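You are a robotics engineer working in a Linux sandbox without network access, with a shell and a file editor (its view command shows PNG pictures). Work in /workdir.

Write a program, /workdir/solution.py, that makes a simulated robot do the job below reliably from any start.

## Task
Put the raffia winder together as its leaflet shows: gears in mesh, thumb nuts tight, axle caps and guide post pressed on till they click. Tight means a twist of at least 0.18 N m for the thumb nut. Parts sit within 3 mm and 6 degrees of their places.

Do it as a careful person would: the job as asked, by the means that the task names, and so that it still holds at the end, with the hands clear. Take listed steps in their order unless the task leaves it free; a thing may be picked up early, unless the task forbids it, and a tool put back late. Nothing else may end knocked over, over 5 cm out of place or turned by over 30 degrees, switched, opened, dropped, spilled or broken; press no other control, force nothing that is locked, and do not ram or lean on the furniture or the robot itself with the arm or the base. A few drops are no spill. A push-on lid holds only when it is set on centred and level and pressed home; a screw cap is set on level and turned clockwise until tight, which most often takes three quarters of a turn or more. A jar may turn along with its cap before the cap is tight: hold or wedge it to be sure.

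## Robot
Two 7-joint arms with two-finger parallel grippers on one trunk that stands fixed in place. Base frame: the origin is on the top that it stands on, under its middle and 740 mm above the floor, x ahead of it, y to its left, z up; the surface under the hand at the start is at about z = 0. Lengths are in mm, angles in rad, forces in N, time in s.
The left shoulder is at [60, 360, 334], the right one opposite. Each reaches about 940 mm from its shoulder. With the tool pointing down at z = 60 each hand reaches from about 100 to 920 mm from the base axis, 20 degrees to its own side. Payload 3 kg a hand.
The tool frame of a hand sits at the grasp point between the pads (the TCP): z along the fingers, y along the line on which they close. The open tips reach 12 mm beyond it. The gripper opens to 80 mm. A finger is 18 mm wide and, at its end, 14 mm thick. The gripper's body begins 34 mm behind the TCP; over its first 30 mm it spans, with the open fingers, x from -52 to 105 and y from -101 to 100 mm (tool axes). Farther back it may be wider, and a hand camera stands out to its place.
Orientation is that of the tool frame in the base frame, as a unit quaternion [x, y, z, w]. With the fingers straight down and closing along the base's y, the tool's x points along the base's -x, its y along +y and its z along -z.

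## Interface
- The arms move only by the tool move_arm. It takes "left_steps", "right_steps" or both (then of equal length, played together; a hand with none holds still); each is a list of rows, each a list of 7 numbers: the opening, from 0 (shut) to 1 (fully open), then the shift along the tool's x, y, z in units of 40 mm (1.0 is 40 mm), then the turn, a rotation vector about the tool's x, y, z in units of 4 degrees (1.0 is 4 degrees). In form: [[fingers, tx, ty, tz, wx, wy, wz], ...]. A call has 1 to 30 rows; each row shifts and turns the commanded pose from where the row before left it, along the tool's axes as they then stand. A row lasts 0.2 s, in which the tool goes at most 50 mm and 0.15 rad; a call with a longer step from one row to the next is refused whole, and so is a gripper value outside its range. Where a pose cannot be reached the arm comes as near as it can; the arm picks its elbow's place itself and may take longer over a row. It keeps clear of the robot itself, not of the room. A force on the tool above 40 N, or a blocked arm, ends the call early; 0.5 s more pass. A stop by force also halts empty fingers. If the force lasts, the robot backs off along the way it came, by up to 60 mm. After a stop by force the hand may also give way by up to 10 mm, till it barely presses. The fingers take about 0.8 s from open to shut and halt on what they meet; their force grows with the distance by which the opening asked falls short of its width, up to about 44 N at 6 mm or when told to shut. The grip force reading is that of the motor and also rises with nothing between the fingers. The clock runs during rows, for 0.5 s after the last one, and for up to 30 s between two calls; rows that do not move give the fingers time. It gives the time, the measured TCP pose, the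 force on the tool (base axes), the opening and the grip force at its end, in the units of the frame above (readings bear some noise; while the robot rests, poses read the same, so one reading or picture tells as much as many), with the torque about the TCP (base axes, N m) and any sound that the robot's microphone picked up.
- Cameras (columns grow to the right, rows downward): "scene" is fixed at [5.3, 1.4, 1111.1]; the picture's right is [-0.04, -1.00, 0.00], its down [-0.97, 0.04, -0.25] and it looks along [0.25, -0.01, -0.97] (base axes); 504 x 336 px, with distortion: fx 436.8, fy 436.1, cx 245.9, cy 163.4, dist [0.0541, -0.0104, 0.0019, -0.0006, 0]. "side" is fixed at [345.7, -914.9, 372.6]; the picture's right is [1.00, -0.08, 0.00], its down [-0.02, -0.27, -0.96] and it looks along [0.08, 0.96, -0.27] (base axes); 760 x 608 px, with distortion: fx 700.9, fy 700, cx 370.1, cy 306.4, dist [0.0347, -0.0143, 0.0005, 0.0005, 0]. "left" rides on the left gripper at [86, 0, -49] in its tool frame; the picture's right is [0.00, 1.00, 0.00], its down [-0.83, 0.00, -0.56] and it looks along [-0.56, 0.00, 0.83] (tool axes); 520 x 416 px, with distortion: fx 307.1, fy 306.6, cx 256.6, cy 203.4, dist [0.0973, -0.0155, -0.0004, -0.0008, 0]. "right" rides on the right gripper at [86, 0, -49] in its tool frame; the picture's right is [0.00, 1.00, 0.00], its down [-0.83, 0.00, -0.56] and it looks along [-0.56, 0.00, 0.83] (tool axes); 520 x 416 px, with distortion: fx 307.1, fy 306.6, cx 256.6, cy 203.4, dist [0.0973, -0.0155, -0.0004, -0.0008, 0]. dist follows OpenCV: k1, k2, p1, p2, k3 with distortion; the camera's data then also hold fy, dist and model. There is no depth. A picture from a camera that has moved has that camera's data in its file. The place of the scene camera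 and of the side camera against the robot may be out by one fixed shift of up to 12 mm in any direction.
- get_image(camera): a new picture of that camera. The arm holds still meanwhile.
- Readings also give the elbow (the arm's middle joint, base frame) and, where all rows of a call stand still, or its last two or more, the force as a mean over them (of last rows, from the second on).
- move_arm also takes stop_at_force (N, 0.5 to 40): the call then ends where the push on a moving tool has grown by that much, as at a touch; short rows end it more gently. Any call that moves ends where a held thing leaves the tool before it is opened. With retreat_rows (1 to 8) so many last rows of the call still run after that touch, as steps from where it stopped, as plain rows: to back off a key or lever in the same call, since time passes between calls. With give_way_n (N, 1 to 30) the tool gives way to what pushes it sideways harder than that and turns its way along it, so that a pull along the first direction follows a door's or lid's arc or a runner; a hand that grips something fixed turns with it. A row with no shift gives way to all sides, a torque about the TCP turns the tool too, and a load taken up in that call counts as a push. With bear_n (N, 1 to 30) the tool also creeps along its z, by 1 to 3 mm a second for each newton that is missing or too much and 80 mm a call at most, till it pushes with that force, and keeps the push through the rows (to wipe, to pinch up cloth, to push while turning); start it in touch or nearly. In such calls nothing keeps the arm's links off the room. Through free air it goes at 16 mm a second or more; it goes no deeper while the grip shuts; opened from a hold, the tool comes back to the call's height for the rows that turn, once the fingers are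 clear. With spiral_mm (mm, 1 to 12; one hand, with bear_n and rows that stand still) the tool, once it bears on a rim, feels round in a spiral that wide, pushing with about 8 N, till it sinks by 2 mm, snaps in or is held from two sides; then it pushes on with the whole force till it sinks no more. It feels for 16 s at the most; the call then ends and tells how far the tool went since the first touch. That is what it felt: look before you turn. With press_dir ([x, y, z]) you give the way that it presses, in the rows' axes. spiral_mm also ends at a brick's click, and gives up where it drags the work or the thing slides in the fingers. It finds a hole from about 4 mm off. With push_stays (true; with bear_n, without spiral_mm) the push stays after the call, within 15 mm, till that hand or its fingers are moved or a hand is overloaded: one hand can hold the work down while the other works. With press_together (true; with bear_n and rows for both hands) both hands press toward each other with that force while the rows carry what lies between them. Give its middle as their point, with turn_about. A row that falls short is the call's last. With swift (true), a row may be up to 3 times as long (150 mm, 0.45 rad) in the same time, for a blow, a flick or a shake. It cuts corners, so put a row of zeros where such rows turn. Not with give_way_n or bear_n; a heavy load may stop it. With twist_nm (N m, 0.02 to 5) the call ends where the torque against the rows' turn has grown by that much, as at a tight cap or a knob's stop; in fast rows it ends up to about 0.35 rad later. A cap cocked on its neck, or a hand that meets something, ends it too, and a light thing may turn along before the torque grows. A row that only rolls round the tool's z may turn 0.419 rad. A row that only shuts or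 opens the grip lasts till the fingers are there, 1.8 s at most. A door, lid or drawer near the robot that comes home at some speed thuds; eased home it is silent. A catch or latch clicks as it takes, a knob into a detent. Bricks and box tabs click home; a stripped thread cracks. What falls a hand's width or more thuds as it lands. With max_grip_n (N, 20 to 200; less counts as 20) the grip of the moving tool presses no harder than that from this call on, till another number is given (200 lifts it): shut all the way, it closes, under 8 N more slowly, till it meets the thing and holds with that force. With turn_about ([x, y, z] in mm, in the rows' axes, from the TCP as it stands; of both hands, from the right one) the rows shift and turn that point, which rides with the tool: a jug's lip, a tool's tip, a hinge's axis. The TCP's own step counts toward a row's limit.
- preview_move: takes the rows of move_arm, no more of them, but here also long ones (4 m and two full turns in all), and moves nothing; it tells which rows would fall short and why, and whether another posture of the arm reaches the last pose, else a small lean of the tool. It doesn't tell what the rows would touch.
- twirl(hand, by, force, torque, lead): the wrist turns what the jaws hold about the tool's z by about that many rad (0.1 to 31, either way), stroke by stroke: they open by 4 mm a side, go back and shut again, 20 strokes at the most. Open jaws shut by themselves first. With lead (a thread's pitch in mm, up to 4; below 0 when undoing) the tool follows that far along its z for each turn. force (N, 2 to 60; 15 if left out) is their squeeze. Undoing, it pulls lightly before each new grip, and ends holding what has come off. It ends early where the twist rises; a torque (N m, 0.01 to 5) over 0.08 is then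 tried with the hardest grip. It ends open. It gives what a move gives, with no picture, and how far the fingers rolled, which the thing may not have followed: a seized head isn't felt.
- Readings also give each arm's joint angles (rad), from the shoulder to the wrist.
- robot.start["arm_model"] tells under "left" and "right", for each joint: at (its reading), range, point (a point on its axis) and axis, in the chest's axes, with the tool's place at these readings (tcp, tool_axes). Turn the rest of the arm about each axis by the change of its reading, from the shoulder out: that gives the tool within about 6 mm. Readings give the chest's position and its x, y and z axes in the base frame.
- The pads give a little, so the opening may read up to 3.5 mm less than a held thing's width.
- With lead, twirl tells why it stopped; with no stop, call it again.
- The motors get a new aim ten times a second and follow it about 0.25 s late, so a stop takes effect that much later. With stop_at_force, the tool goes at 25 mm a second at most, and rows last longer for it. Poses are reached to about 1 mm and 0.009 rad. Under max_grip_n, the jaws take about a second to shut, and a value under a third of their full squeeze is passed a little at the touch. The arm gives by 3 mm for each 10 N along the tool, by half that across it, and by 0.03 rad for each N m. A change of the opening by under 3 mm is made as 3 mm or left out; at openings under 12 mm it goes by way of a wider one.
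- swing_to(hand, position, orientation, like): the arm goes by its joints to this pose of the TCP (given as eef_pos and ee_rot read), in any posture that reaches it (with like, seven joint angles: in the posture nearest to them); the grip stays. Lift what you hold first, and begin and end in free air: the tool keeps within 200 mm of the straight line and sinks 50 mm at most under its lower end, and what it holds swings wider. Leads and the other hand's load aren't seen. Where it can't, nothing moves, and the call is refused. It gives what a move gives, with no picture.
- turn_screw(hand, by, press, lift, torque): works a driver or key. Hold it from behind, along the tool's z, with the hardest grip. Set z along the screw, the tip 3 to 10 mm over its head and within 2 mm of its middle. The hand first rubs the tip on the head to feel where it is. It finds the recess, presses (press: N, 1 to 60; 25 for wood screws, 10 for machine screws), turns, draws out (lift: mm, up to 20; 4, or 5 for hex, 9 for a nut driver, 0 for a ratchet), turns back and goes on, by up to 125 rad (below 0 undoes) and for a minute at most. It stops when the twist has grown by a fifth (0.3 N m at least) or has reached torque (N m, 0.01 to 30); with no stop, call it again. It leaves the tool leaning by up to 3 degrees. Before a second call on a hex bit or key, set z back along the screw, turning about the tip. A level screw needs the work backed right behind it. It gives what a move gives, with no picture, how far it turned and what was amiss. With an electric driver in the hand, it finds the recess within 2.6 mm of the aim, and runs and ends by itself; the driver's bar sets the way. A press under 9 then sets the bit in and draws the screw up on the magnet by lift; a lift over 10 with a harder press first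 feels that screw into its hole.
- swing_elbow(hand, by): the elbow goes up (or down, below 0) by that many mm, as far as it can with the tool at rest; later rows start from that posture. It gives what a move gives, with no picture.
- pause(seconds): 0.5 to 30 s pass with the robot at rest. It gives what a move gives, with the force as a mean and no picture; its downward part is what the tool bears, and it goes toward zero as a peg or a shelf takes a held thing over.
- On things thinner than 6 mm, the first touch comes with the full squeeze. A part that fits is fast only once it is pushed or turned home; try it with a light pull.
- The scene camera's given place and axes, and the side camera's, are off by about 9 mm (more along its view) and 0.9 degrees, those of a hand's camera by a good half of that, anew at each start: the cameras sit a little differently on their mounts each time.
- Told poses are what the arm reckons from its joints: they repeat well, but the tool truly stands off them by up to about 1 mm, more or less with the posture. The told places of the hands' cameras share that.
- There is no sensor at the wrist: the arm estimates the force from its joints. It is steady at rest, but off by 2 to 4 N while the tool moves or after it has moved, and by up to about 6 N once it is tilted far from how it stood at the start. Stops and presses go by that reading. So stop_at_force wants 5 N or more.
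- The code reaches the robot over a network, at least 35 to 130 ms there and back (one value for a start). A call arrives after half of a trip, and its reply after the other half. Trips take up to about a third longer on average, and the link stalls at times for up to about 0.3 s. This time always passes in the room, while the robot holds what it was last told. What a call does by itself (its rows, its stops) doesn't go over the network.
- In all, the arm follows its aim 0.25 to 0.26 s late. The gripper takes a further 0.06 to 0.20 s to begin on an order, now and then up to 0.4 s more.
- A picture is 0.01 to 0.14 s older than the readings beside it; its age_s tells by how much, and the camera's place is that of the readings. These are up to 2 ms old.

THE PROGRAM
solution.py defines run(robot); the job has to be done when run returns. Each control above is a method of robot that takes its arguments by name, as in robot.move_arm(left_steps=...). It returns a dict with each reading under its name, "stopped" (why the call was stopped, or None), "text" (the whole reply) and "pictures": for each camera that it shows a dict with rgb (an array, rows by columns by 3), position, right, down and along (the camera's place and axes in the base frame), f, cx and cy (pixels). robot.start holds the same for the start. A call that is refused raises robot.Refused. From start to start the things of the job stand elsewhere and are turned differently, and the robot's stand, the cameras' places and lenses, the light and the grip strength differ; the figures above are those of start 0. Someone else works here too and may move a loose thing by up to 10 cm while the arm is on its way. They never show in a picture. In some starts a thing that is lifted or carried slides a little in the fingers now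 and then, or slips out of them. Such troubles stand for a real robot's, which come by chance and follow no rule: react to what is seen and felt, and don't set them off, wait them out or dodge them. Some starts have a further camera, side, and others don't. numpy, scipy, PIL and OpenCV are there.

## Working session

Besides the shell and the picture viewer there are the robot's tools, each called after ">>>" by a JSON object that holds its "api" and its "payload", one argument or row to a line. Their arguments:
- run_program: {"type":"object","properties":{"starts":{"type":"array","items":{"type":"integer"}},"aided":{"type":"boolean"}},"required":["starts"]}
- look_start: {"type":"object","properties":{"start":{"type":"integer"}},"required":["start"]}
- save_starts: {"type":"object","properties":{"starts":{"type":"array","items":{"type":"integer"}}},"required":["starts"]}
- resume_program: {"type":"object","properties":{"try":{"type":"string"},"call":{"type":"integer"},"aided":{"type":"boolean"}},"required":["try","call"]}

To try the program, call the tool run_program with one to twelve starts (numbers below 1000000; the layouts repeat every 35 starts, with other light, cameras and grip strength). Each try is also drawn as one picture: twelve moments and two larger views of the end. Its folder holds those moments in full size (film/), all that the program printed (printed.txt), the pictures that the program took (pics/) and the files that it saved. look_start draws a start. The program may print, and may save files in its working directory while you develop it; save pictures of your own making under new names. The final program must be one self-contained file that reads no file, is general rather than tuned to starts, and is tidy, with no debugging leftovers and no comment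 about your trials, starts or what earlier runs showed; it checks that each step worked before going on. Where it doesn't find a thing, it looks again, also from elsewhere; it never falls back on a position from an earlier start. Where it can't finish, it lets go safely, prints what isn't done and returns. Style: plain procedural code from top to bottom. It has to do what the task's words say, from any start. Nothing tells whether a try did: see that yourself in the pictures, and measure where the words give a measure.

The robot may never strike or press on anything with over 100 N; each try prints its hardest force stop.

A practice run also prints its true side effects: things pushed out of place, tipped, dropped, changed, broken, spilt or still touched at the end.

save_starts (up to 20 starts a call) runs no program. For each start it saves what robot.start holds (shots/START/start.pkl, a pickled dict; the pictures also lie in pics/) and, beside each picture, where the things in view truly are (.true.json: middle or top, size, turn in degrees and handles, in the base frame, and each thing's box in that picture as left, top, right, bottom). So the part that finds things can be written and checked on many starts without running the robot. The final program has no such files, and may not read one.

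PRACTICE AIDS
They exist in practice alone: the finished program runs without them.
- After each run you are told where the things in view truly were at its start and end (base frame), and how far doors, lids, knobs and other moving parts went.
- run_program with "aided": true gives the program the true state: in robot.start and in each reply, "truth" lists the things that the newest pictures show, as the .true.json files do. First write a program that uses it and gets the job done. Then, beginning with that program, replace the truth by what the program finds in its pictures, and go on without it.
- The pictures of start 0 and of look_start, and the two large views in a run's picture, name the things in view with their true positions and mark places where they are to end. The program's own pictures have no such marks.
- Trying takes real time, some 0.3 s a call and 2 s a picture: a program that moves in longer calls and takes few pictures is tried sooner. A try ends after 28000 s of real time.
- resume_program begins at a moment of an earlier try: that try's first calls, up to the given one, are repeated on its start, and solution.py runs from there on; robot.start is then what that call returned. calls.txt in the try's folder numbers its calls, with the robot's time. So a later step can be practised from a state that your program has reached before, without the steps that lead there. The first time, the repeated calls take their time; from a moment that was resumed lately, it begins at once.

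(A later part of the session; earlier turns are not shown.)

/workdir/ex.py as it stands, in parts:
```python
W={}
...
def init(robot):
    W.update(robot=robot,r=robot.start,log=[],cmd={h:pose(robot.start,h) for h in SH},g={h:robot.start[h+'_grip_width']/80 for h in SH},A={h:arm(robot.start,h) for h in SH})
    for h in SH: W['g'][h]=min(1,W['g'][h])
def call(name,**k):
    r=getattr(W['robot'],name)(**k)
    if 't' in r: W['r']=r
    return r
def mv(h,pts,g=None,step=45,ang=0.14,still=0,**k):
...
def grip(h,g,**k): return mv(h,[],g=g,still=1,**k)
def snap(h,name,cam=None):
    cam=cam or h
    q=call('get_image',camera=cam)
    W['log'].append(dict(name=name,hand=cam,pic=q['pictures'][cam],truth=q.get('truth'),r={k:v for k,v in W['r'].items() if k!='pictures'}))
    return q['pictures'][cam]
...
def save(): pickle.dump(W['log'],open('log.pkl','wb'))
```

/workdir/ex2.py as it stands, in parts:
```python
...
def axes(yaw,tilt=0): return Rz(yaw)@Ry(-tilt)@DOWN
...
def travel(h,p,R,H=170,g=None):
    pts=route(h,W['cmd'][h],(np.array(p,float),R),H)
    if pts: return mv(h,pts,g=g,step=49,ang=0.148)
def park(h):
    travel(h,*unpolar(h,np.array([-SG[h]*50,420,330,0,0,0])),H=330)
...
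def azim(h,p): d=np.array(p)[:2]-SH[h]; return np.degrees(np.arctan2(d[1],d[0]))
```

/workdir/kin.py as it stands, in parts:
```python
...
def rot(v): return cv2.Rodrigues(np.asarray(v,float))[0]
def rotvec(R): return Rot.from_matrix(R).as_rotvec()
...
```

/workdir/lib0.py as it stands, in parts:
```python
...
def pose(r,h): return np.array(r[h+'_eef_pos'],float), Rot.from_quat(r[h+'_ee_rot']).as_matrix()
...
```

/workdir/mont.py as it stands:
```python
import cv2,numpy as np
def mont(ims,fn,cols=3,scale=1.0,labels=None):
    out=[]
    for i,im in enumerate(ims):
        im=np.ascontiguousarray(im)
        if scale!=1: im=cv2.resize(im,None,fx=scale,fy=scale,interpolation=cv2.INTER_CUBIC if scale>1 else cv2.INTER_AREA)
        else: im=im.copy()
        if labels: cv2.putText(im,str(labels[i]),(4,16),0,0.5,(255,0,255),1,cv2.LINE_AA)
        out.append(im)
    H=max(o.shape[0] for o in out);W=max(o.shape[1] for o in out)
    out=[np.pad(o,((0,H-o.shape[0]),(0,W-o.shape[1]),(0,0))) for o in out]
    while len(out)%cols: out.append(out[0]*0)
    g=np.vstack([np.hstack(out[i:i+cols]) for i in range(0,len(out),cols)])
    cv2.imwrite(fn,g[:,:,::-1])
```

View /workdir/start0/pics/000_scene.png

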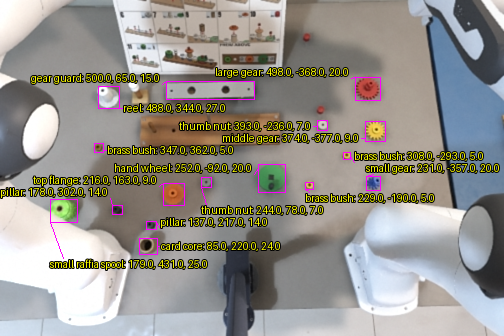

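View /workdir/start0/pics/000_side.png

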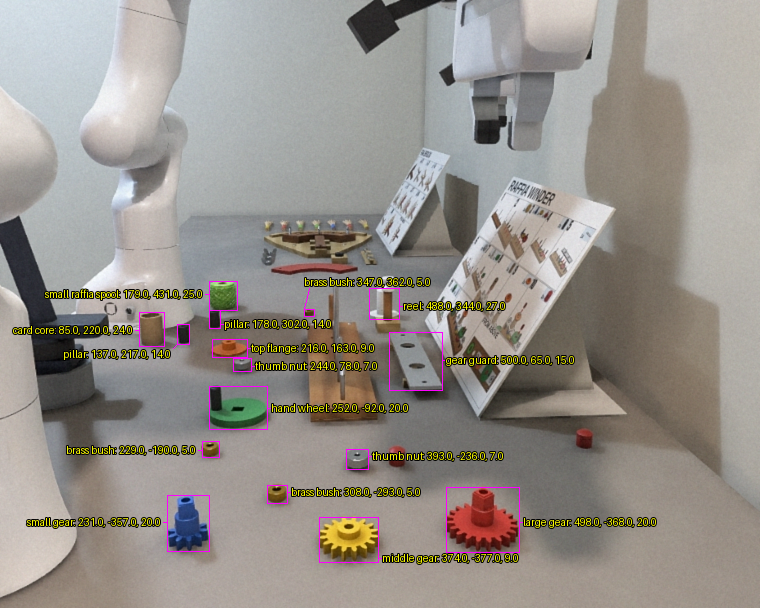

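```bash
cd /workdir && cat t.py; ls runs runs/008_start4 | head -40; python -c "
import json
for x in json.load(open('shots/0/pics/000_scene.true.json'))['things']: print(x)
"; ls v
```

```text
def run(robot):
    init(robot)
    try: main()
    finally: save()
def main():
    T=W['robot'].start['truth']
    T=T['things'] if isinstance(T,dict) else T
    park('left');park('right'); snap('left','scene','scene')
    g=[x for x in T if x['name']=='gear guard'][0]
    c=np.array(g['centre'])+[-115,-5,0];c[2]=0
    for h in SH:
        for az,rr in ((55,400),(10,400),(-30,400),(-65,400),(15,560),(-25,560)):
            p,R=unpolar(h,np.array([-SG[h]*az,rr,320,0,0,20.]))
            travel(h,p,R,H=320); snap(h,'survey')
        for y,yaw,tilt,dist in ((120,0,0,230),(0,0,0,230),(-110,0,0,230),(-60,50,0,220),(-60,-50,0,220),(0,90,-10,240),(0,-90,-10,240),(90,45,0,220),(90,-45,0,220),(0,0,-20,300),(0,0,15,260)):
            rel=wrap(SG[h]*(yaw-azim(h,c+[0,y,0]))-45)+45
            if not -110<rel<200: continue
            travel(h,*aim(h,c+[0,y,45],yaw,dist,tilt),H=175); snap(h,'base')
        for yaw in (-30,30):
            travel(h,*aim(h,c+[115,5,17],yaw,230,-5),H=175); snap(h,'guard')
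            travel(h,*aim(h,c+[100,190,50],yaw,170,0),H=175); snap(h,'post')
        travel(h,*aim(h,c+[220,20,90],0,400,5),H=175); snap(h,'leaflet')
        travel(h,*aim(h,[40,0,40],azim(h,[0,0])+SG[h]*20,330,0),H=175); snap(h,'mast')
        seen=set()
        for x in T:
            p=np.array(x['centre']);r=np.linalg.norm(p[:2]-SH[h])
            if x['name']=='gear guard' or x['name'] in seen or not 330<r<600 or p[0]<190: continue
            seen.add(x['name'])
            for rel,tilt,dist in ((0,0,125),(70,0,125),(-70,15,135)):
                q,R=aim(h,p,azim(h,p)+SG[h]*rel,dist,tilt)
                if abs(q[0]-c[0])<150 and abs(q[1]-c[1])<260: q,R=aim(h,p,azim(h,p)+SG[h]*rel,215,tilt)
                travel(h,q,R,H=175 if rel==0 else 0); snap(h,x['name'])
        park(h)
runs:
003_start3
004_start0
005_start0
006_start0
007_start0
008_start18
008_start28
008_start4

runs/008_start4:
calls.txt
film
film.png
log.pkl
pics
printed.txt
solution.py
{'name': 'brass bush', 'centre': [229.0, -190.0, 5.0], 'size': [19.0, 19.0, 10.0], 'yaw': 81.0, 'tilt': 0, 'foot_top_z': [0.0, 10.0], 'box': [305, 182, 313, 189]}
{'name': 'brass bush', 'centre': [347.0, 362.0, 5.0], 'size': [19.0, 19.0, 10.0], 'yaw': 159.0, 'tilt': 0, 'foot_top_z': [0.0, 10.0], 'box': [94, 143, 103, 152]}
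{'name': 'brass bush', 'centre': [308.0, -293.0, 5.0], 'size': [19.0, 19.0, 10.0], 'yaw': -148.0, 'tilt': 0, 'foot_top_z': [0.0, 10.0], 'box': [343, 152, 350, 159]}
{'name': 'large gear', 'centre': [498.0, -368.0, 20.0], 'size': [65.0, 65.0, 40.0], 'yaw': -146.0, 'tilt': 0, 'foot_top_z': [0.0, 40.0], 'box': [355, 77, 380, 100]}
{'name': 'small gear', 'centre': [231.0, -357.0, 20.0], 'size': [35.0, 34.0, 40.0], 'yaw': -77.0, 'tilt': 0, 'foot_top_z': [0.0, 40.0], 'box': [366, 176, 380, 190]}
{'name': 'middle gear', 'centre': [374.0, -377.0, 9.0], 'size': [53.0, 53.0, 18.0], 'yaw': 19.0, 'tilt': 0, 'foot_top_z': [0.0, 18.0], 'box': [365, 121, 385, 141]}
{'name': 'pillar', 'centre': [137.0, 217.0, 14.0], 'size': [18.0, 18.0, 29.0], 'yaw': -54.0, 'tilt': 0, 'foot_top_z': [0.0, 29.0], 'box': [146, 221, 156, 229]}
{'name': 'pillar', 'centre': [178.0, 302.0, 14.0], 'size': [18.0, 18.0, 29.0], 'yaw': -158.0, 'tilt': 0, 'foot_top_z': [0.0, 29.0], 'box': [112, 205, 122, 214]}
{'name': 'gear guard', 'centre': [500.0, 65.0, 15.0], 'size': [240.0, 44.0, 5.0], 'yaw': -90.0, 'tilt': 0, 'foot_top_z': [12.0, 17.0], 'box': [166, 81, 254, 99]}
{'name': 'hand wheel', 'centre': [252.0, -92.0, 20.0], 'size': [72.0, 72.0, 40.0], 'yaw': 174.0, 'tilt': 0, 'foot_top_z': [0.0, 40.0], 'box': [258, 164, 285, 192]}
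{'name': 'reel', 'centre': [488.0, 344.0, 27.0], 'size': [56.0, 56.0, 53.0], 'yaw': 20.0, 'tilt': 0, 'foot_top_z': [0.0, 53.0], 'box': [98, 86, 119, 108]}
{'name': 'card core', 'centre': [85.0, 220.0, 24.0], 'size': [36.0, 36.0, 48.0], 'yaw': -173.0, 'tilt': 0, 'foot_top_z': [0.0, 48.0], 'box': [139, 238, 157, 254]}
{'name': 'top flange', 'centre': [216.0, 163.0, 9.0], 'size': [56.0, 56.0, 17.0], 'yaw': -141.0, 'tilt': 0, 'foot_top_z': [0.0, 17.0], 'box': [163, 183, 184, 205]}
{'name': 'small raffia spool', 'centre': [179.0, 431.0, 25.0], 'size': [52.0, 49.0, 50.0], 'yaw': -76.0, 'tilt': 0, 'foot_top_z': [0.0, 50.0], 'box': [50, 199, 77, 222]}
{'name': 'thumb nut', 'centre': [244.0, 78.0, 7.0], 'size': [26.0, 26.0, 14.0], 'yaw': -33.0, 'tilt': 0, 'foot_top_z': [0.0, 14.0], 'box': [201, 177, 211, 187]}
{'name': 'thumb nut', 'centre': [393.0, -236.0, 7.0], 'size': [26.0, 26.0, 14.0], 'yaw': 96.0, 'tilt': 0, 'foot_top_z': [0.0, 14.0], 'box': [317, 120, 327, 130]}
a.png
b.png
scenes0.png
scenes1.png
scenes2.png
```

```bash
cd /workdir && python -c "
from vis0 import *; from mont import *
L=pickle.load(open('runs/008_start18/log.pkl','rb'))
print([l['name'] for l in L])
ims=[l['pic']['rgb'][::-1,::-1] for l in L if l['name']=='leaflet']+[l['pic']['rgb'][::-1,::-1] for l in L if l['name']=='mast']
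mont(ims,'v/a.png',2,1.6)
ims=[l['pic']['rgb'][::-1,::-1] for l in L if l['name'] in('survey','scene')]
mont(ims,'v/b.png',4,0.9)
"
```

```text
['scene', 'survey', 'survey', 'survey', 'survey', 'survey', 'survey', 'base', 'base', 'base', 'base', 'base', 'base', 'base', 'base', 'base', 'base', 'guard', 'post', 'guard', 'post', 'leaflet', 'mast', 'brass bush', 'brass bush', 'brass bush', 'small gear', 'small gear', 'small gear', 'pillar', 'pillar', 'pillar', 'card core', 'card core', 'card core', 'small raffia spool', 'small raffia spool', 'small raffia spool', 'survey', 'survey', 'survey', 'survey', 'survey', 'survey', 'base', 'base', 'base', 'base', 'base', 'base', 'base', 'base', 'base', 'base', 'guard', 'post', 'guard', 'post', 'leaflet', 'mast', 'brass bush', 'brass bush', 'brass bush', 'small gear', 'small gear', 'small gear', 'pillar', 'pillar', 'pillar', 'hand wheel', 'hand wheel', 'hand wheel', 'card core', 'card core', 'card core']
```

View /workdir/v/a.png

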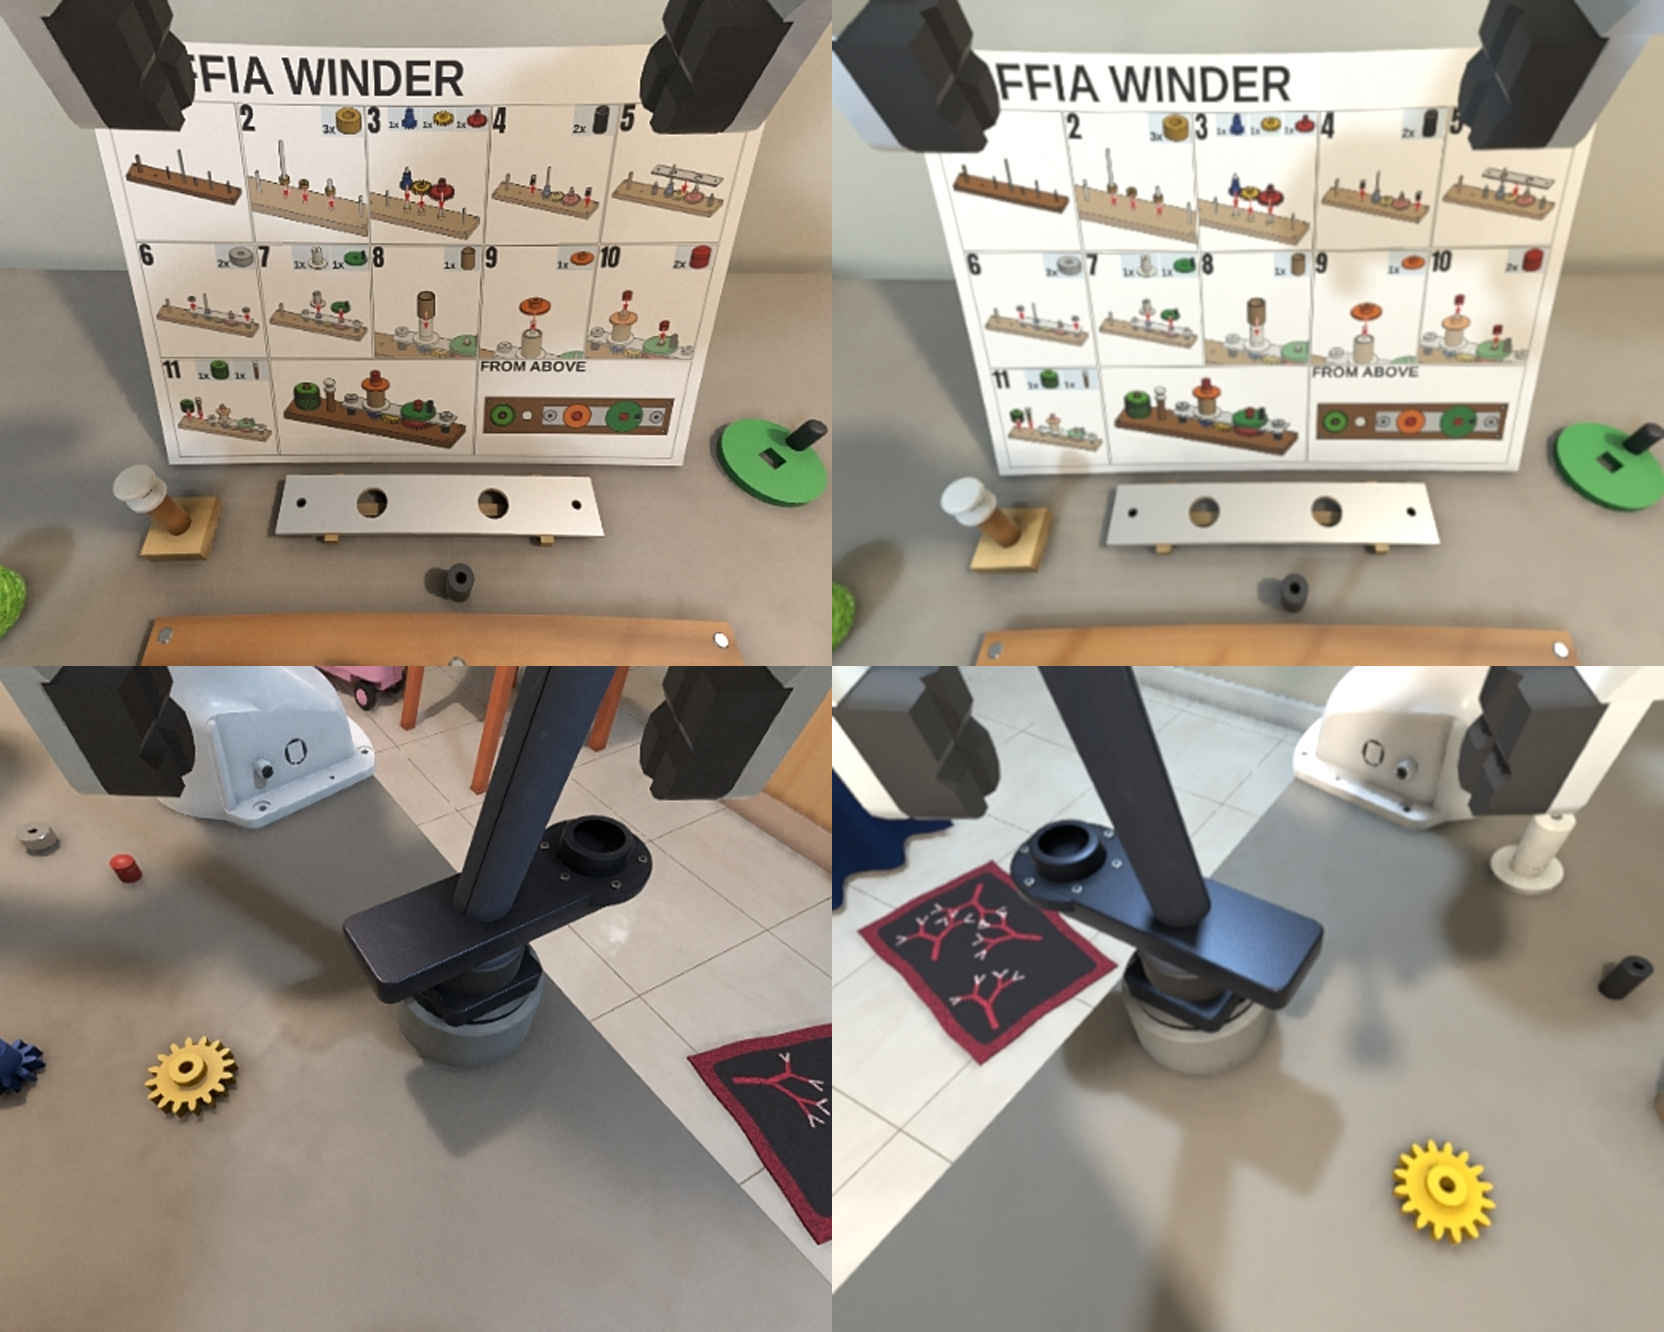

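View /workdir/v/b.png

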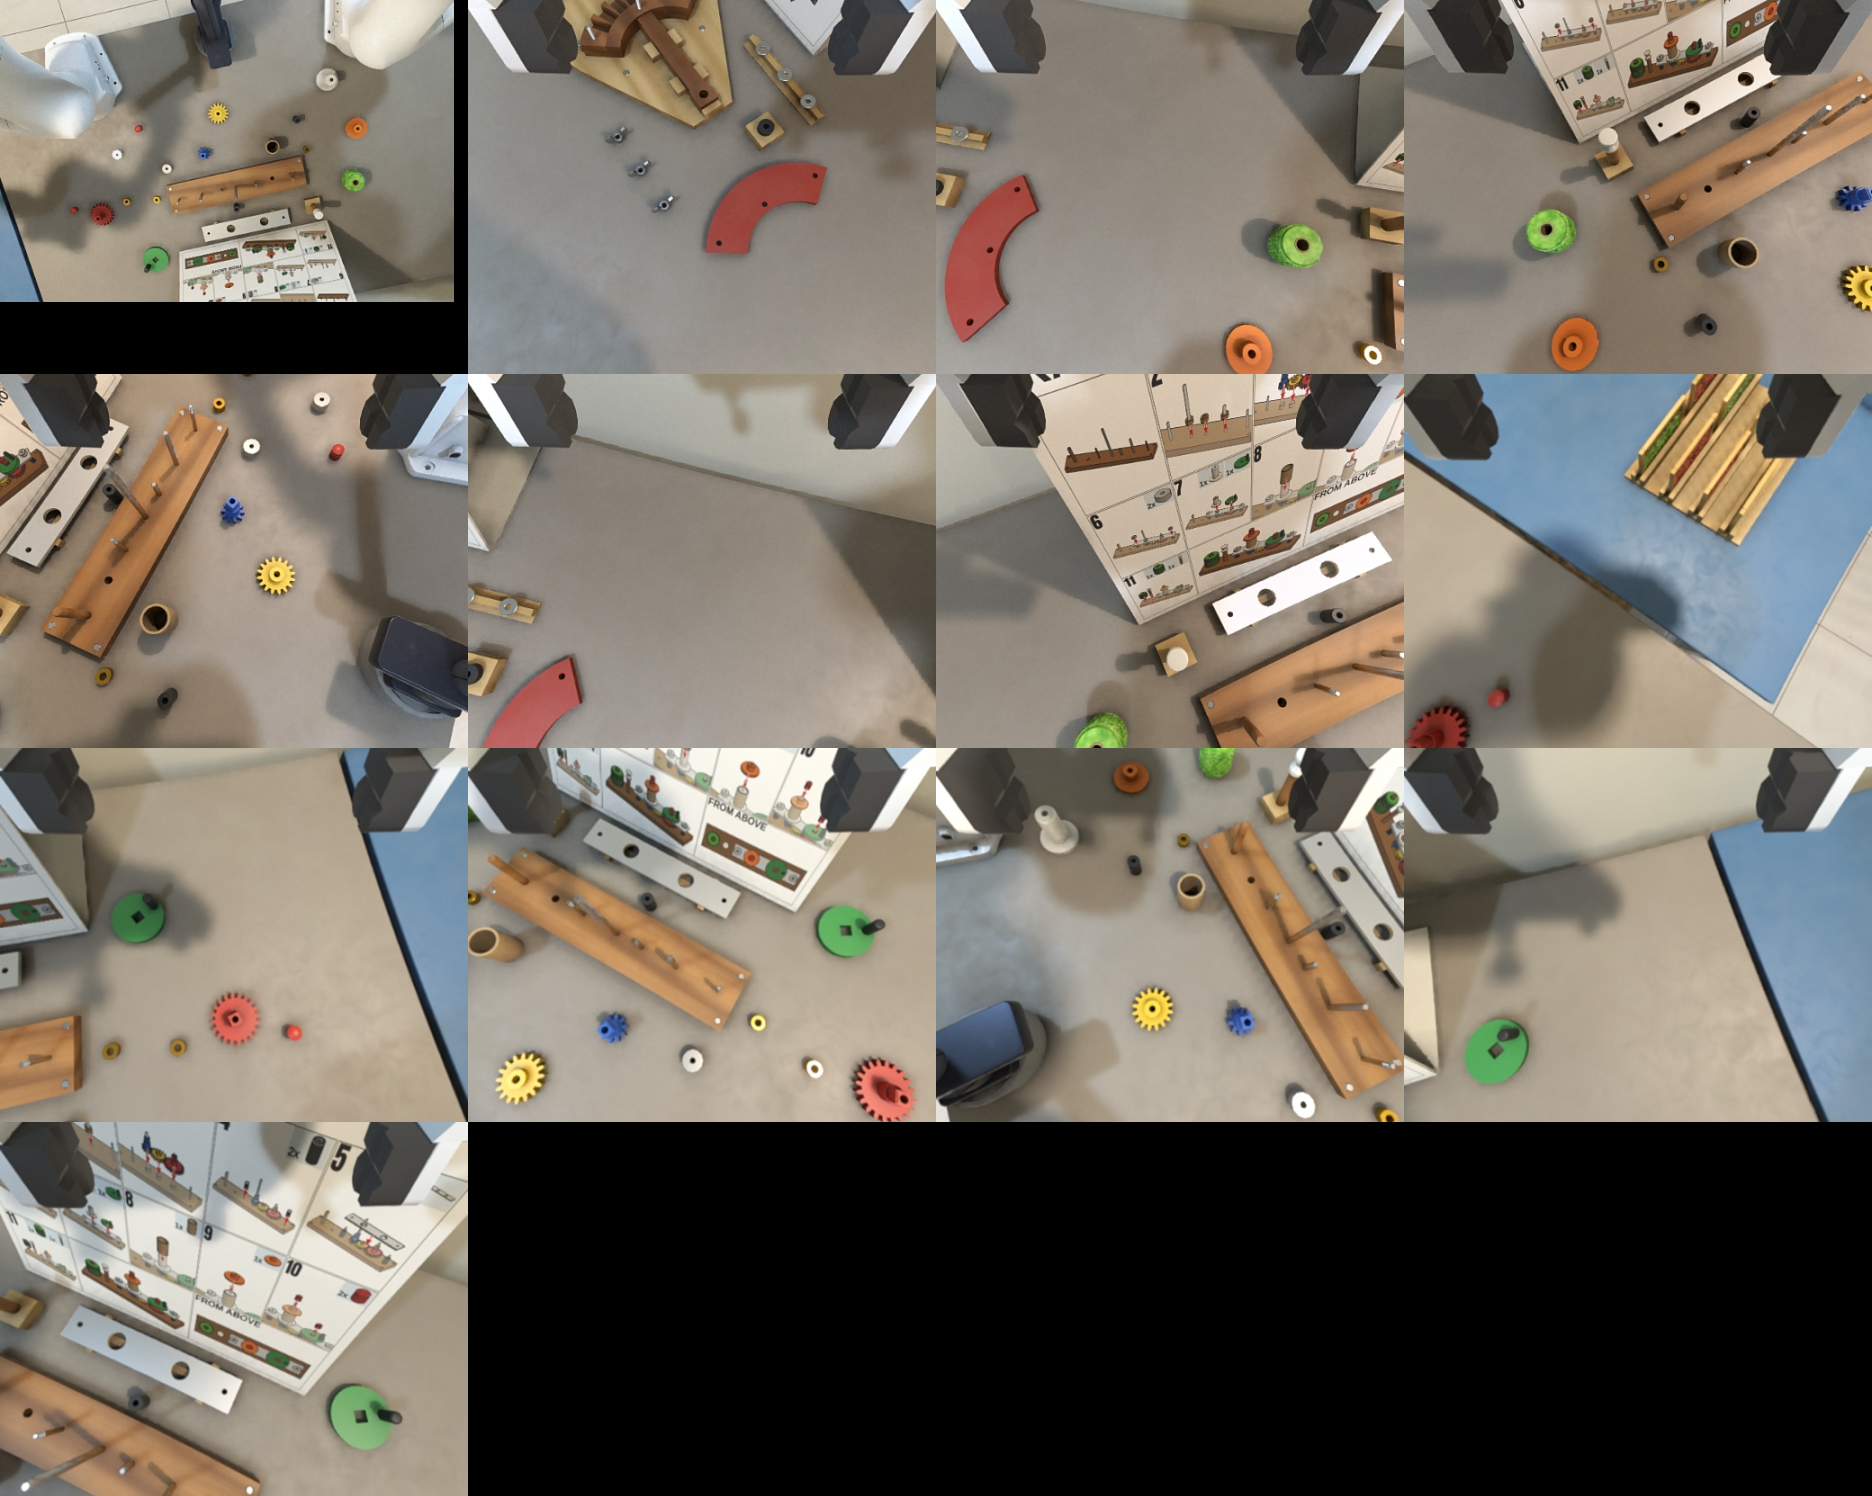

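```bash
cd /workdir && cat > mech.py <<'EOF'
K=np.array([385.,65,0])
def at(y,z=0): return K+[0,y,z]
def rep(h,tag):
    r=W['r'];print(tag,pose(r,h)[0],'F',np.array(r[h+'_force']),'M',np.array(r[h+'_moment']),'w',r[h+'_grip_width'],'|',r['stopped'],'|',[l for l in r['text'].split('\n') if not l.startswith(('left_','right_','t:','chest'))])
def truth(name,near):
    q=call('get_image',camera='scene');T=q['truth'];T=T['things'] if isinstance(T,dict) else T
    L=[x for x in T if x['name']==name]
    if not L: return None
    return min(L,key=lambda x:np.linalg.norm(np.array(x['centre'][:2])-np.array(near)[:2]))
def pick(h,c,z,yaw,tilt=0,op=40,H=190,**k):
    R=axes(yaw,tilt);p=np.array([c[0],c[1],z])
    travel(h,p+[0,0,60],R,H=H,g=op)
    mv(h,[(p,R)],step=25,still=1);grip(h,0,**k);rep(h,'gripped')
    mv(h,[(p+[0,0,40],R)],step=25);snap(h,'held')
def thread(h,y,ztop,zend,yaw,tilt=0,H=190,off=(0,0,0)):
    R=axes(yaw,tilt);p=at(y)+off
    travel(h,p+[0,0,ztop+6],R,H=H);mv(h,[],still=3);snap(h,'above');rep(h,'above')
    r=mv(h,[(p+[0,0,zend],R)],step=5,stop_at_force=7);rep(h,'down');snap(h,'down')
    return r
def release(h,op,up=60):
    grip(h,op);rep(h,'open');p,R=W['cmd'][h]
    mv(h,[(p+[0,0,up],R)],step=25);snap(h,'after')
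def run(robot):
    init(robot)
    try: main()
    finally: save()
EOF
cat > t.py <<'EOF'
def main():
    park('right');h='left'
    pick(h,(229,-190),13.5,-60)
    thread(h,-2,138+13.5,31.5,0)
    release(h,30,60)
    pick(h,(308,-293),13.5,-60)
    thread(h,-95,82+13.5,31.5,0)
    release(h,30,60)
    park('left');h='right'
    pick(h,(347,362),15.5,-120+0,-25)
    thread(h,-41,45+15.5,33.5,-90+55,-25)
    release(h,30,120)
EOF
mk(){ (cat lib0.py; tail -n +2 kin.py; cat ex.py ex2.py mech.py t.py) > solution.py; }; mk; python -c "
exec(open('solution.py').read())
print(azim('right',(347,362)),azim('right',(385,24)),azim('left',(229,-190)))"
```

```text
68.32183650320202 49.75695372769911 -72.91923465605878
```

```bash
cd /workdir && cat > t.py <<'EOF'
def main():
    park('right');h='left'
    pick(h,(229,-190),13.5,-60)
    thread(h,-2,138+13.5,31.5,0)
    release(h,30,60)
    pick(h,(308,-293),13.5,-60)
    thread(h,-95,82+13.5,31.5,0)
    release(h,30,60)
    R=axes(0,-25)
    pick(h,np.array([347,362])-(R[:2,2]*8),15.5,0,-25)
    R=axes(-35,-25)
    thread(h,-41,45+15.5,33.5,-35,-25,off=np.r_[-R[:2,2]*8,0])
    release(h,30,120)
EOF
cat > mk.sh <<'EOF'
(cat lib0.py; tail -n +2 kin.py; cat ex.py ex2.py mech.py t.py) > solution.py
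EOF
sh mk.sh
```

```text
(no output)
```

>>> {"api": "run_program", "payload": {
  "starts": [0],
  "aided": true
}}

```text
start 0: the program ran to its end; ended at 52 s after 40 calls; force stops 2, the hardest at 40 N; side effects: none; picture: runs/009_start0/film.png
truly, at the start (base frame, mm): brass bush middle [229.0, -190.0, 5.0], turned 81.0 degrees; brass bush middle [347.0, 362.0, 5.0], turned 159.0 degrees; brass bush middle [308.0, -293.0, 5.0], turned -148.0 degrees; large gear middle [498.0, -368.0, 20.0], turned -146.0 degrees; small gear middle [231.0, -357.0, 20.0], turned -77.0 degrees; middle gear middle [374.0, -377.0, 9.0], turned 19.0 degrees; pillar middle [137.0, 217.0, 14.0], turned -54.0 degrees; pillar middle [178.0, 302.0, 14.0], turned -158.0 degrees; gear guard middle [500.0, 65.0, 15.0], turned -90.0 degrees; hand wheel middle [252.0, -92.0, 20.0], turned 174.0 degrees; reel middle [488.0, 344.0, 27.0], turned 20.0 degrees; card core middle [85.0, 220.0, 24.0], turned -173.0 degrees; top flange middle [216.0, 163.0, 9.0], turned -141.0 degrees; small raffia spool middle [179.0, 431.0, 25.0], turned -76.0 degrees; thumb nut middle [244.0, 78.0, 7.0], turned -33.0 degrees; thumb nut middle [393.0, -236.0, 7.0], turned 96.0 degrees
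truly, at the end (base frame, mm): brass bush middle [366.0, 31.0, 23.0], turned -173.0 degrees; brass bush middle [385.0, 24.0, 23.0], turned 128.0 degrees; brass bush middle [385.0, -30.0, 23.0], turned -73.0 degrees; large gear middle [498.0, -368.0, 20.0], turned -146.0 degrees; small gear middle [231.0, -357.0, 20.0], turned -77.0 degrees; middle gear middle [374.0, -377.0, 9.0], turned 19.0 degrees; pillar middle [137.0, 217.0, 14.0], turned -54.0 degrees; pillar middle [178.0, 302.0, 14.0], turned -158.0 degrees; gear guard middle [500.0, 65.0, 15.0], turned -90.0 degrees; hand wheel middle [252.0, -92.0, 20.0], turned 174.0 degrees; reel middle [488.0, 344.0, 27.0], turned 20.0 degrees; card core middle [85.0, 220.0, 24.0], turned -173.0 degrees; top flange middle [216.0, 163.0, 9.0], turned -141.0 degrees; small raffia spool middle [179.0, 431.0, 25.0], turned -76.0 degrees; thumb nut middle [244.0, 78.0, 7.0], turned -33.0 degrees; thumb nut middle [393.0, -236.0, 7.0], turned 96.0 degrees
d: thud']
gripped [ 307.  -292.4   11.8] F [-0.6 -0.3  1. ] M [-0.03  0.26  0.1 ] w 17.9 | None | ["left joints allow a turn about the tool's z of: [4.363, -2.094]"]
!! short left [385.  -30.  101.5] [383.8 -29.  102.6] stopped in row 15 (left hand): the force on the tool passed its limit at 40 N (the readings are from after the stop); the commanded pose is now the measured one stopped in row 15 (left hand): the force on the tool passed its limit at 40 N (the readings are from after the stop); the commanded pose is now the measured one
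above [383.8 -29.  102.7] F [ 1.3 -0.3  1.5] M [0.02 0.19 0.1 ] w 17.9 | None | ["left joints allow a turn about the tool's z of: [5.236, -1.222]", 'stops so far: 1, the hardest at 40 N']
down [384.2 -29.4 102.6] F [0.5 0.5 1.1] M [-0.01  0.15  0.09] w 17.9 | stopped in row 2 (left hand): the force on the tool changed by as much as was asked; the commanded pose now lies on the row's line, as far along as the tool got | ["left joints allow a turn about the tool's z of: [5.236, -1.222]", 'stops so far: 1, the hardest at 40 N', "stopped in row 2 (left hand): the force on the tool changed by as much as was asked; the commanded pose now lies on the row's line, as far along as the tool got"]
open [384.1 -29.4 102.5] F [ 0.4 -0.2  2.1] M [0.12 0.17 0.13] w 29.9 | None | ["left joints allow a turn about the tool's z of: [5.236, -1.222]", 'stops so far: 1, the hardest at 40 N']
gripped [349.6 362.4  14.9] F [-1.7  3.9  9.7] M [-0.08  0.04 -0.13] w 16.8 | None | ["left joints allow a turn about the tool's z of: [4.363, -2.793]", 'stops so far: 1, the hardest at 40 N']
above [387.1  21.9  65.6] F [1.4 0.1 0.8] M [-0.2   0.04  0.02] w 16.8 | None | ["left joints allow a turn about the tool's z of: [4.538, -2.443]", 'stops so far: 1, the hardest at 40 N']
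down [387.6  22.8  56.6] F [0.8 0.1 1.7] M [-0.2  -0.13  0.01] w 16.8 | stopped in row 4 (left hand): the force on the tool passed its limit at 40 N (the readings are from after the stop); the commanded pose is now the measured one | ["left joints allow a turn about the tool's z of: [4.538, -2.443]", 'stops so far: 2, the hardest at 40 N', 'stopped in row 4 (left hand): the force on the tool passed its limit at 40 N (the readings are from after the stop); the commanded pose is now the measured one']
open [387.5  22.8  56.6] F [ 0.7 -0.1  1.6] M [-0.19 -0.12  0.  ] w 29.8 | None | ["left joints allow a turn about the tool's z of: [4.538, -2.443]", 'stops so far: 2, the hardest at 40 N']
```

```bash
cd /workdir && cut -c1-330 runs/009_start0/printed.txt | head -8; cat > sh.py <<'EOF'
import sys,pickle
from mont import *
L=pickle.load(open(sys.argv[1]+'/log.pkl','rb'))
a=int(sys.argv[2]) if len(sys.argv)>2 else 0;b=int(sys.argv[3]) if len(sys.argv)>3 else 99
L=list(enumerate(L))[a:b]
mont([l['pic']['rgb'][::-1,::-1][:330,80:440] if l['hand'] in('left','right') else l['pic']['rgb'][:330,:360] for i,l in L],'v/a.png',4,1,[f"{i} {l['name']}" for i,l in L])
EOF
python sh.py runs/009_start0
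```

```text
gripped [ 229.4 -190.4   13.5] F [-0.4  0.   2. ] M [-0.11  0.07  0.14] w 17.9 | None | ["left joints allow a turn about the tool's z of: [4.538, -2.443]"]
above [385.7  62.2 157. ] F [1.  1.4 2.1] M [-0.21  0.34 -0.03] w 17.9 | None | ["left joints allow a turn about the tool's z of: [4.363, -1.222]"]
down [385.9  62.2 151.4] F [ 0.5 -0.3  1.2] M [-0.13  0.04  0.01] w 17.9 | stopped in row 3 (left hand): the force on the tool changed by as much as was asked; the commanded pose now lies on the row's line, as far along as the tool got | ["left joints allow a turn about the tool's z of: [4.363, -1.222]", "stopped in row 3 (left 
open [385.8  62.2 151.3] F [ 0.4 -0.2  0.8] M [-0.12  0.04  0.02] w 29.8 | None | ["left joints allow a turn about the tool's z of: [4.363, -1.222]", 'heard: thud']
gripped [ 307.  -292.4   11.8] F [-0.6 -0.3  1. ] M [-0.03  0.26  0.1 ] w 17.9 | None | ["left joints allow a turn about the tool's z of: [4.363, -2.094]"]
!! short left [385.  -30.  101.5] [383.8 -29.  102.6] stopped in row 15 (left hand): the force on the tool passed its limit at 40 N (the readings are from after the stop); the commanded pose is now the measured one stopped in row 15 (left hand): the force on the tool passed its limit at 40 N (the readings are from after the stop
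above [383.8 -29.  102.7] F [ 1.3 -0.3  1.5] M [0.02 0.19 0.1 ] w 17.9 | None | ["left joints allow a turn about the tool's z of: [5.236, -1.222]", 'stops so far: 1, the hardest at 40 N']
down [384.2 -29.4 102.6] F [0.5 0.5 1.1] M [-0.01  0.15  0.09] w 17.9 | stopped in row 2 (left hand): the force on the tool changed by as much as was asked; the commanded pose now lies on the row's line, as far along as the tool got | ["left joints allow a turn about the tool's z of: [5.236, -1.222]", 'stops so far: 1, the harde
```

View /workdir/v/a.png

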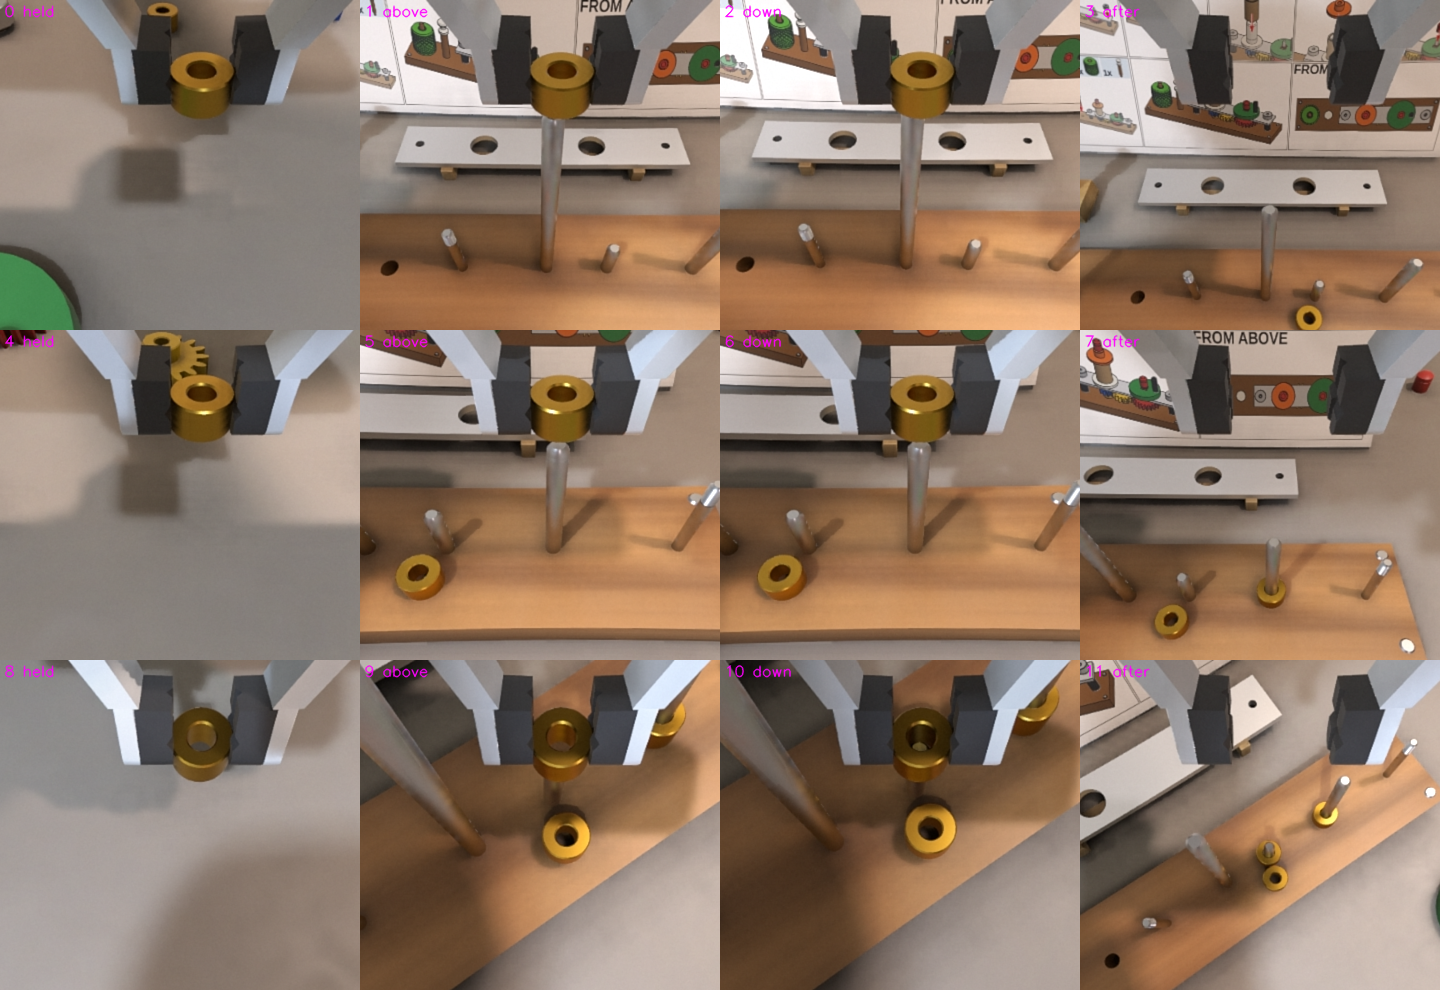

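```bash
cd /workdir && cat > t.py <<'EOF'
def main():
    park('right');h='left';R=axes(0)
    travel(h,at(-2,170),R,H=190,g=20)
    for x,y in [(0,40),(0,80),(0,100),(0,104),(20,50),(25,50),(29,50),(32,50),(35,50),(38,50),(-25,50),(-30,50),(-35,50),(25,0),(30,0),(35,0),(40,0),(46,0),(54,0),(62,0),(70,0),(78,0),(90,0),(108,0),(40,12),(40,20),(40,30),(54,12),(54,20),(54,30),(70,20),(85,20),(85,28),(-28,0),(-36,0),(-45,0),(-54,0),(-60,0),(-45,18),(-45,24),(-45,32)]:
        p=at(-2)-R@[x,-y,0]
        mv(h,[([p[0],p[1],W['cmd'][h][0][2]],R),([p[0],p[1],112],R)] if W['cmd'][h][0][2]<130 else [([p[0],p[1],170],R),([p[0],p[1],112],R)],step=30)
        r=mv(h,[([p[0],p[1],36],R)],step=3,stop_at_force=5)
        q=pose(r,h)[0];t=R.T@(at(-2,138)-q)
        print((x,y),t.round(1),(r['stopped'] or '')[28:90],flush=True)
        mv(h,[([p[0],p[1],112 if abs(x)>19 else 170],R)],step=30)
        if (x,y) in((38,50),(-35,50),(85,28),(108,0)): mv(h,[([p[0],p[1],170],R)],step=30)
EOF
sh mk.sh
```

```text
(no output)
```

>>> {"api": "run_program", "payload": {
  "starts": [0],
  "aided": true
}}

```text
start 0: the program ran to its end; ended at 286 s after 129 calls; force stops 3, the hardest at 40 N; side effects: none; picture: runs/010_start0/film.png
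truly, at the start (base frame, mm): brass bush middle [229.0, -190.0, 5.0], turned 81.0 degrees; brass bush middle [347.0, 362.0, 5.0], turned 159.0 degrees; brass bush middle [308.0, -293.0, 5.0], turned -148.0 degrees; large gear middle [498.0, -368.0, 20.0], turned -146.0 degrees; small gear middle [231.0, -357.0, 20.0], turned -77.0 degrees; middle gear middle [374.0, -377.0, 9.0], turned 19.0 degrees; pillar middle [137.0, 217.0, 14.0], turned -54.0 degrees; pillar middle [178.0, 302.0, 14.0], turned -158.0 degrees; gear guard middle [500.0, 65.0, 15.0], turned -90.0 degrees; hand wheel middle [252.0, -92.0, 20.0], turned 174.0 degrees; reel middle [488.0, 344.0, 27.0], turned 20.0 degrees; card core middle [85.0, 220.0, 24.0], turned -173.0 degrees; top flange middle [216.0, 163.0, 9.0], turned -141.0 degrees; small raffia spool middle [179.0, 431.0, 25.0], turned -76.0 degrees; thumb nut middle [244.0, 78.0, 7.0], turned -33.0 degrees; thumb nut middle [393.0, -236.0, 7.0], turned 96.0 degrees
truly, at the end (base frame, mm): brass bush middle [229.0, -190.0, 5.0], turned 81.0 degrees; brass bush middle [347.0, 362.0, 5.0], turned 159.0 degrees; brass bush middle [308.0, -293.0, 5.0], turned -148.0 degrees; large gear middle [498.0, -368.0, 20.0], turned -146.0 degrees; small gear middle [231.0, -357.0, 20.0], turned -77.0 degrees; middle gear middle [374.0, -377.0, 9.0], turned 19.0 degrees; pillar middle [137.0, 217.0, 14.0], turned -54.0 degrees; pillar middle [178.0, 302.0, 14.0], turned -158.0 degrees; gear guard middle [500.0, 65.0, 15.0], turned -90.0 degrees; hand wheel middle [252.0, -92.0, 20.0], turned 174.0 degrees; reel middle [488.0, 344.0, 27.0], turned 20.0 degrees; card core middle [85.0, 220.0, 24.0], turned -173.0 degrees; top flange middle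 [216.0, 163.0, 9.0], turned -141.0 degrees; small raffia spool middle [179.0, 431.0, 25.0], turned -76.0 degrees; thumb nut middle [244.0, 78.0, 7.0], turned -33.0 degrees; thumb nut middle [393.0, -236.0, 7.0], turned 96.0 degrees
top); the commanded pose is now the measured one
(0, 100) [   0.2 -100.2  -39.9] : the force on the tool changed by as much as was asked; the c
(0, 104) [   0.6 -103.6  -41.7] : the force on the tool changed by as much as was asked; the c
(20, 50) [ 20.1 -50.1 -38.3] : the force on the tool changed by as much as was asked; the c
(25, 50) [ 25.  -50.4 -93.3] ): the force on the tool changed by as much as was asked; the 
(29, 50) [  28.6  -50.  -101.5] 
(32, 50) [  31.8  -49.9 -100.7] 
(35, 50) [  34.4  -50.  -100.3] 
(38, 50) [  37.5  -50.5 -100. ] 
(-25, 50) [-25.6 -50.  -99.7] 
(-30, 50) [-30.7 -50.2 -99. ] 
(-35, 50) [ -35.1  -50.3 -101.8] 
(25, 0) [ 26.    0.5 -89.6] ): the force on the tool changed by as much as was asked; the 
(30, 0) [ 28.8  -0.6 -88.3] ): the force on the tool changed by as much as was asked; the 
(35, 0) [ 34.8   0.  -85.9] ): the force on the tool changed by as much as was asked; the 
(40, 0) [ 39.8   0.8 -83.6] ): the force on the tool changed by as much as was asked; the 
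(46, 0) [ 46.   -0.8 -81.2] ): the force on the tool changed by as much as was asked; the 
(54, 0) [ 54.   -0.2 -78.2] ): the force on the tool changed by as much as was asked; the 
(62, 0) [ 62.1   0.5 -74.6] ): the force on the tool changed by as much as was asked; the 
(70, 0) [ 70.2  -0.4 -71.7] ): the force on the tool changed by as much as was asked; the 
(78, 0) [ 78.1   0.7 -59.6] ): the force on the tool changed by as much as was asked; the 
(90, 0) [ 89.5  -0.8 -51.7] ): the force on the tool changed by as much as was asked; the 
(108, 0) [108.7   0.1 -63.9] ): the force on the tool changed by as much as was asked; the 
(40, 12) [  39.2  -11.8 -101. ] 
(40, 20) [  39.8  -19.5 -101.2] 
(40, 30) [ 39.7 -29.9 -99.9] 
(54, 12) [ 53.8 -12.  -99.2] 
(54, 20) [ 54.2 -19.9 -99.5] 
(54, 30) [ 53.2 -29.7 -99.1] 
(70, 20) [  70.   -20.4 -101.2] 
(85, 20) [  85.7  -20.1 -100.5] 
(85, 28) [  85.2  -28.  -100. ] 
(-28, 0) [-26.9   0.  -46.7] ): the force on the tool changed by as much as was asked; the 
(-36, 0) [-36.4  -0.3 -45.7] : the force on the tool passed its limit at 40 N (the readings
(-45, 0) [-45.   -0.1 -45.4] : the force on the tool passed its limit at 40 N (the readings
(-54, 0) [-53.5   0.  -45. ] : the force on the tool changed by as much as was asked; the c
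(-60, 0) [ -60.6   -0.1 -101.6] 
(-45, 18) [-45.6 -17.9 -45.7] : the force on the tool changed by as much as was asked; the c
(-45, 24) [ -45.3  -24.  -101.3] 
(-45, 32) [ -45.   -32.1 -101.1]
```

```bash
cd /workdir && cat >> mech.py <<'EOF'
def settle(h,p,R,n=3,tol=0.25,gain=1.0):
    out=[]
    for i in range(n+1):
        q,Q=pose(W['r'],h);e=np.array(p)-q;a=rotvec(R@Q.T);out.append(np.r_[e,np.degrees(a)])
        if np.linalg.norm(e[:2])<tol or i==n: break
        p0,R0=W['cmd'][h]
        mv(h,[(p0+gain*e,rot(a*gain)@R0)],still=2)
    print('settle',*[o.round(1) for o in out])
EOF
cat > t.py <<'EOF'
def main():
    park('right');h='left'
    for c,y,top,yaw,off,mode in (((229,-190),-2,138,0,(0,0),0),((308,-293),-95,82,-60,(1.5,0),1),((347,362),-41,45,-60,(2.5,0),2)):
        R=axes(azim(h,c));p=np.array([*c,13.5])
        travel(h,p+[0,0,60],R,H=190,g=40);settle(h,p+[0,0,60],R)
        p0,R0=W['cmd'][h];mv(h,[(p0-[0,0,58],R0)],step=25,still=2);settle(h,p,R)
        grip(h,0);rep(h,'grip');mv(h,[(p+[0,0,40],R)],step=25)
        R=axes(yaw);p=at(y,top+13.5+3)+[*off,0]
        travel(h,p+[0,0,10],R,H=190);mv(h,[(p,R)],step=5,still=2);settle(h,p,R);snap(h,'above')
        t0=W['r']['t'];p0,R0=W['cmd'][h]
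        if mode==0: r=mv(h,[(p0-[0,0,45],R0)],step=3,stop_at_force=12)
        if mode==1: r=mv(h,[(p0-[0,0,20],R0)],step=3,stop_at_force=12)
        if mode==2: r=mv(h,[],still=3,bear_n=8,spiral_mm=4)
        rep(h,'down');print(r['t']-t0);snap(h,'down')
        if mode==1:
            r=mv(h,[],still=3,bear_n=8,spiral_mm=4);rep(h,'spiral');print(r['t']-t0);snap(h,'down')
        release(h,30,60)
EOF
sh mk.sh
```

```text
(no output)
```

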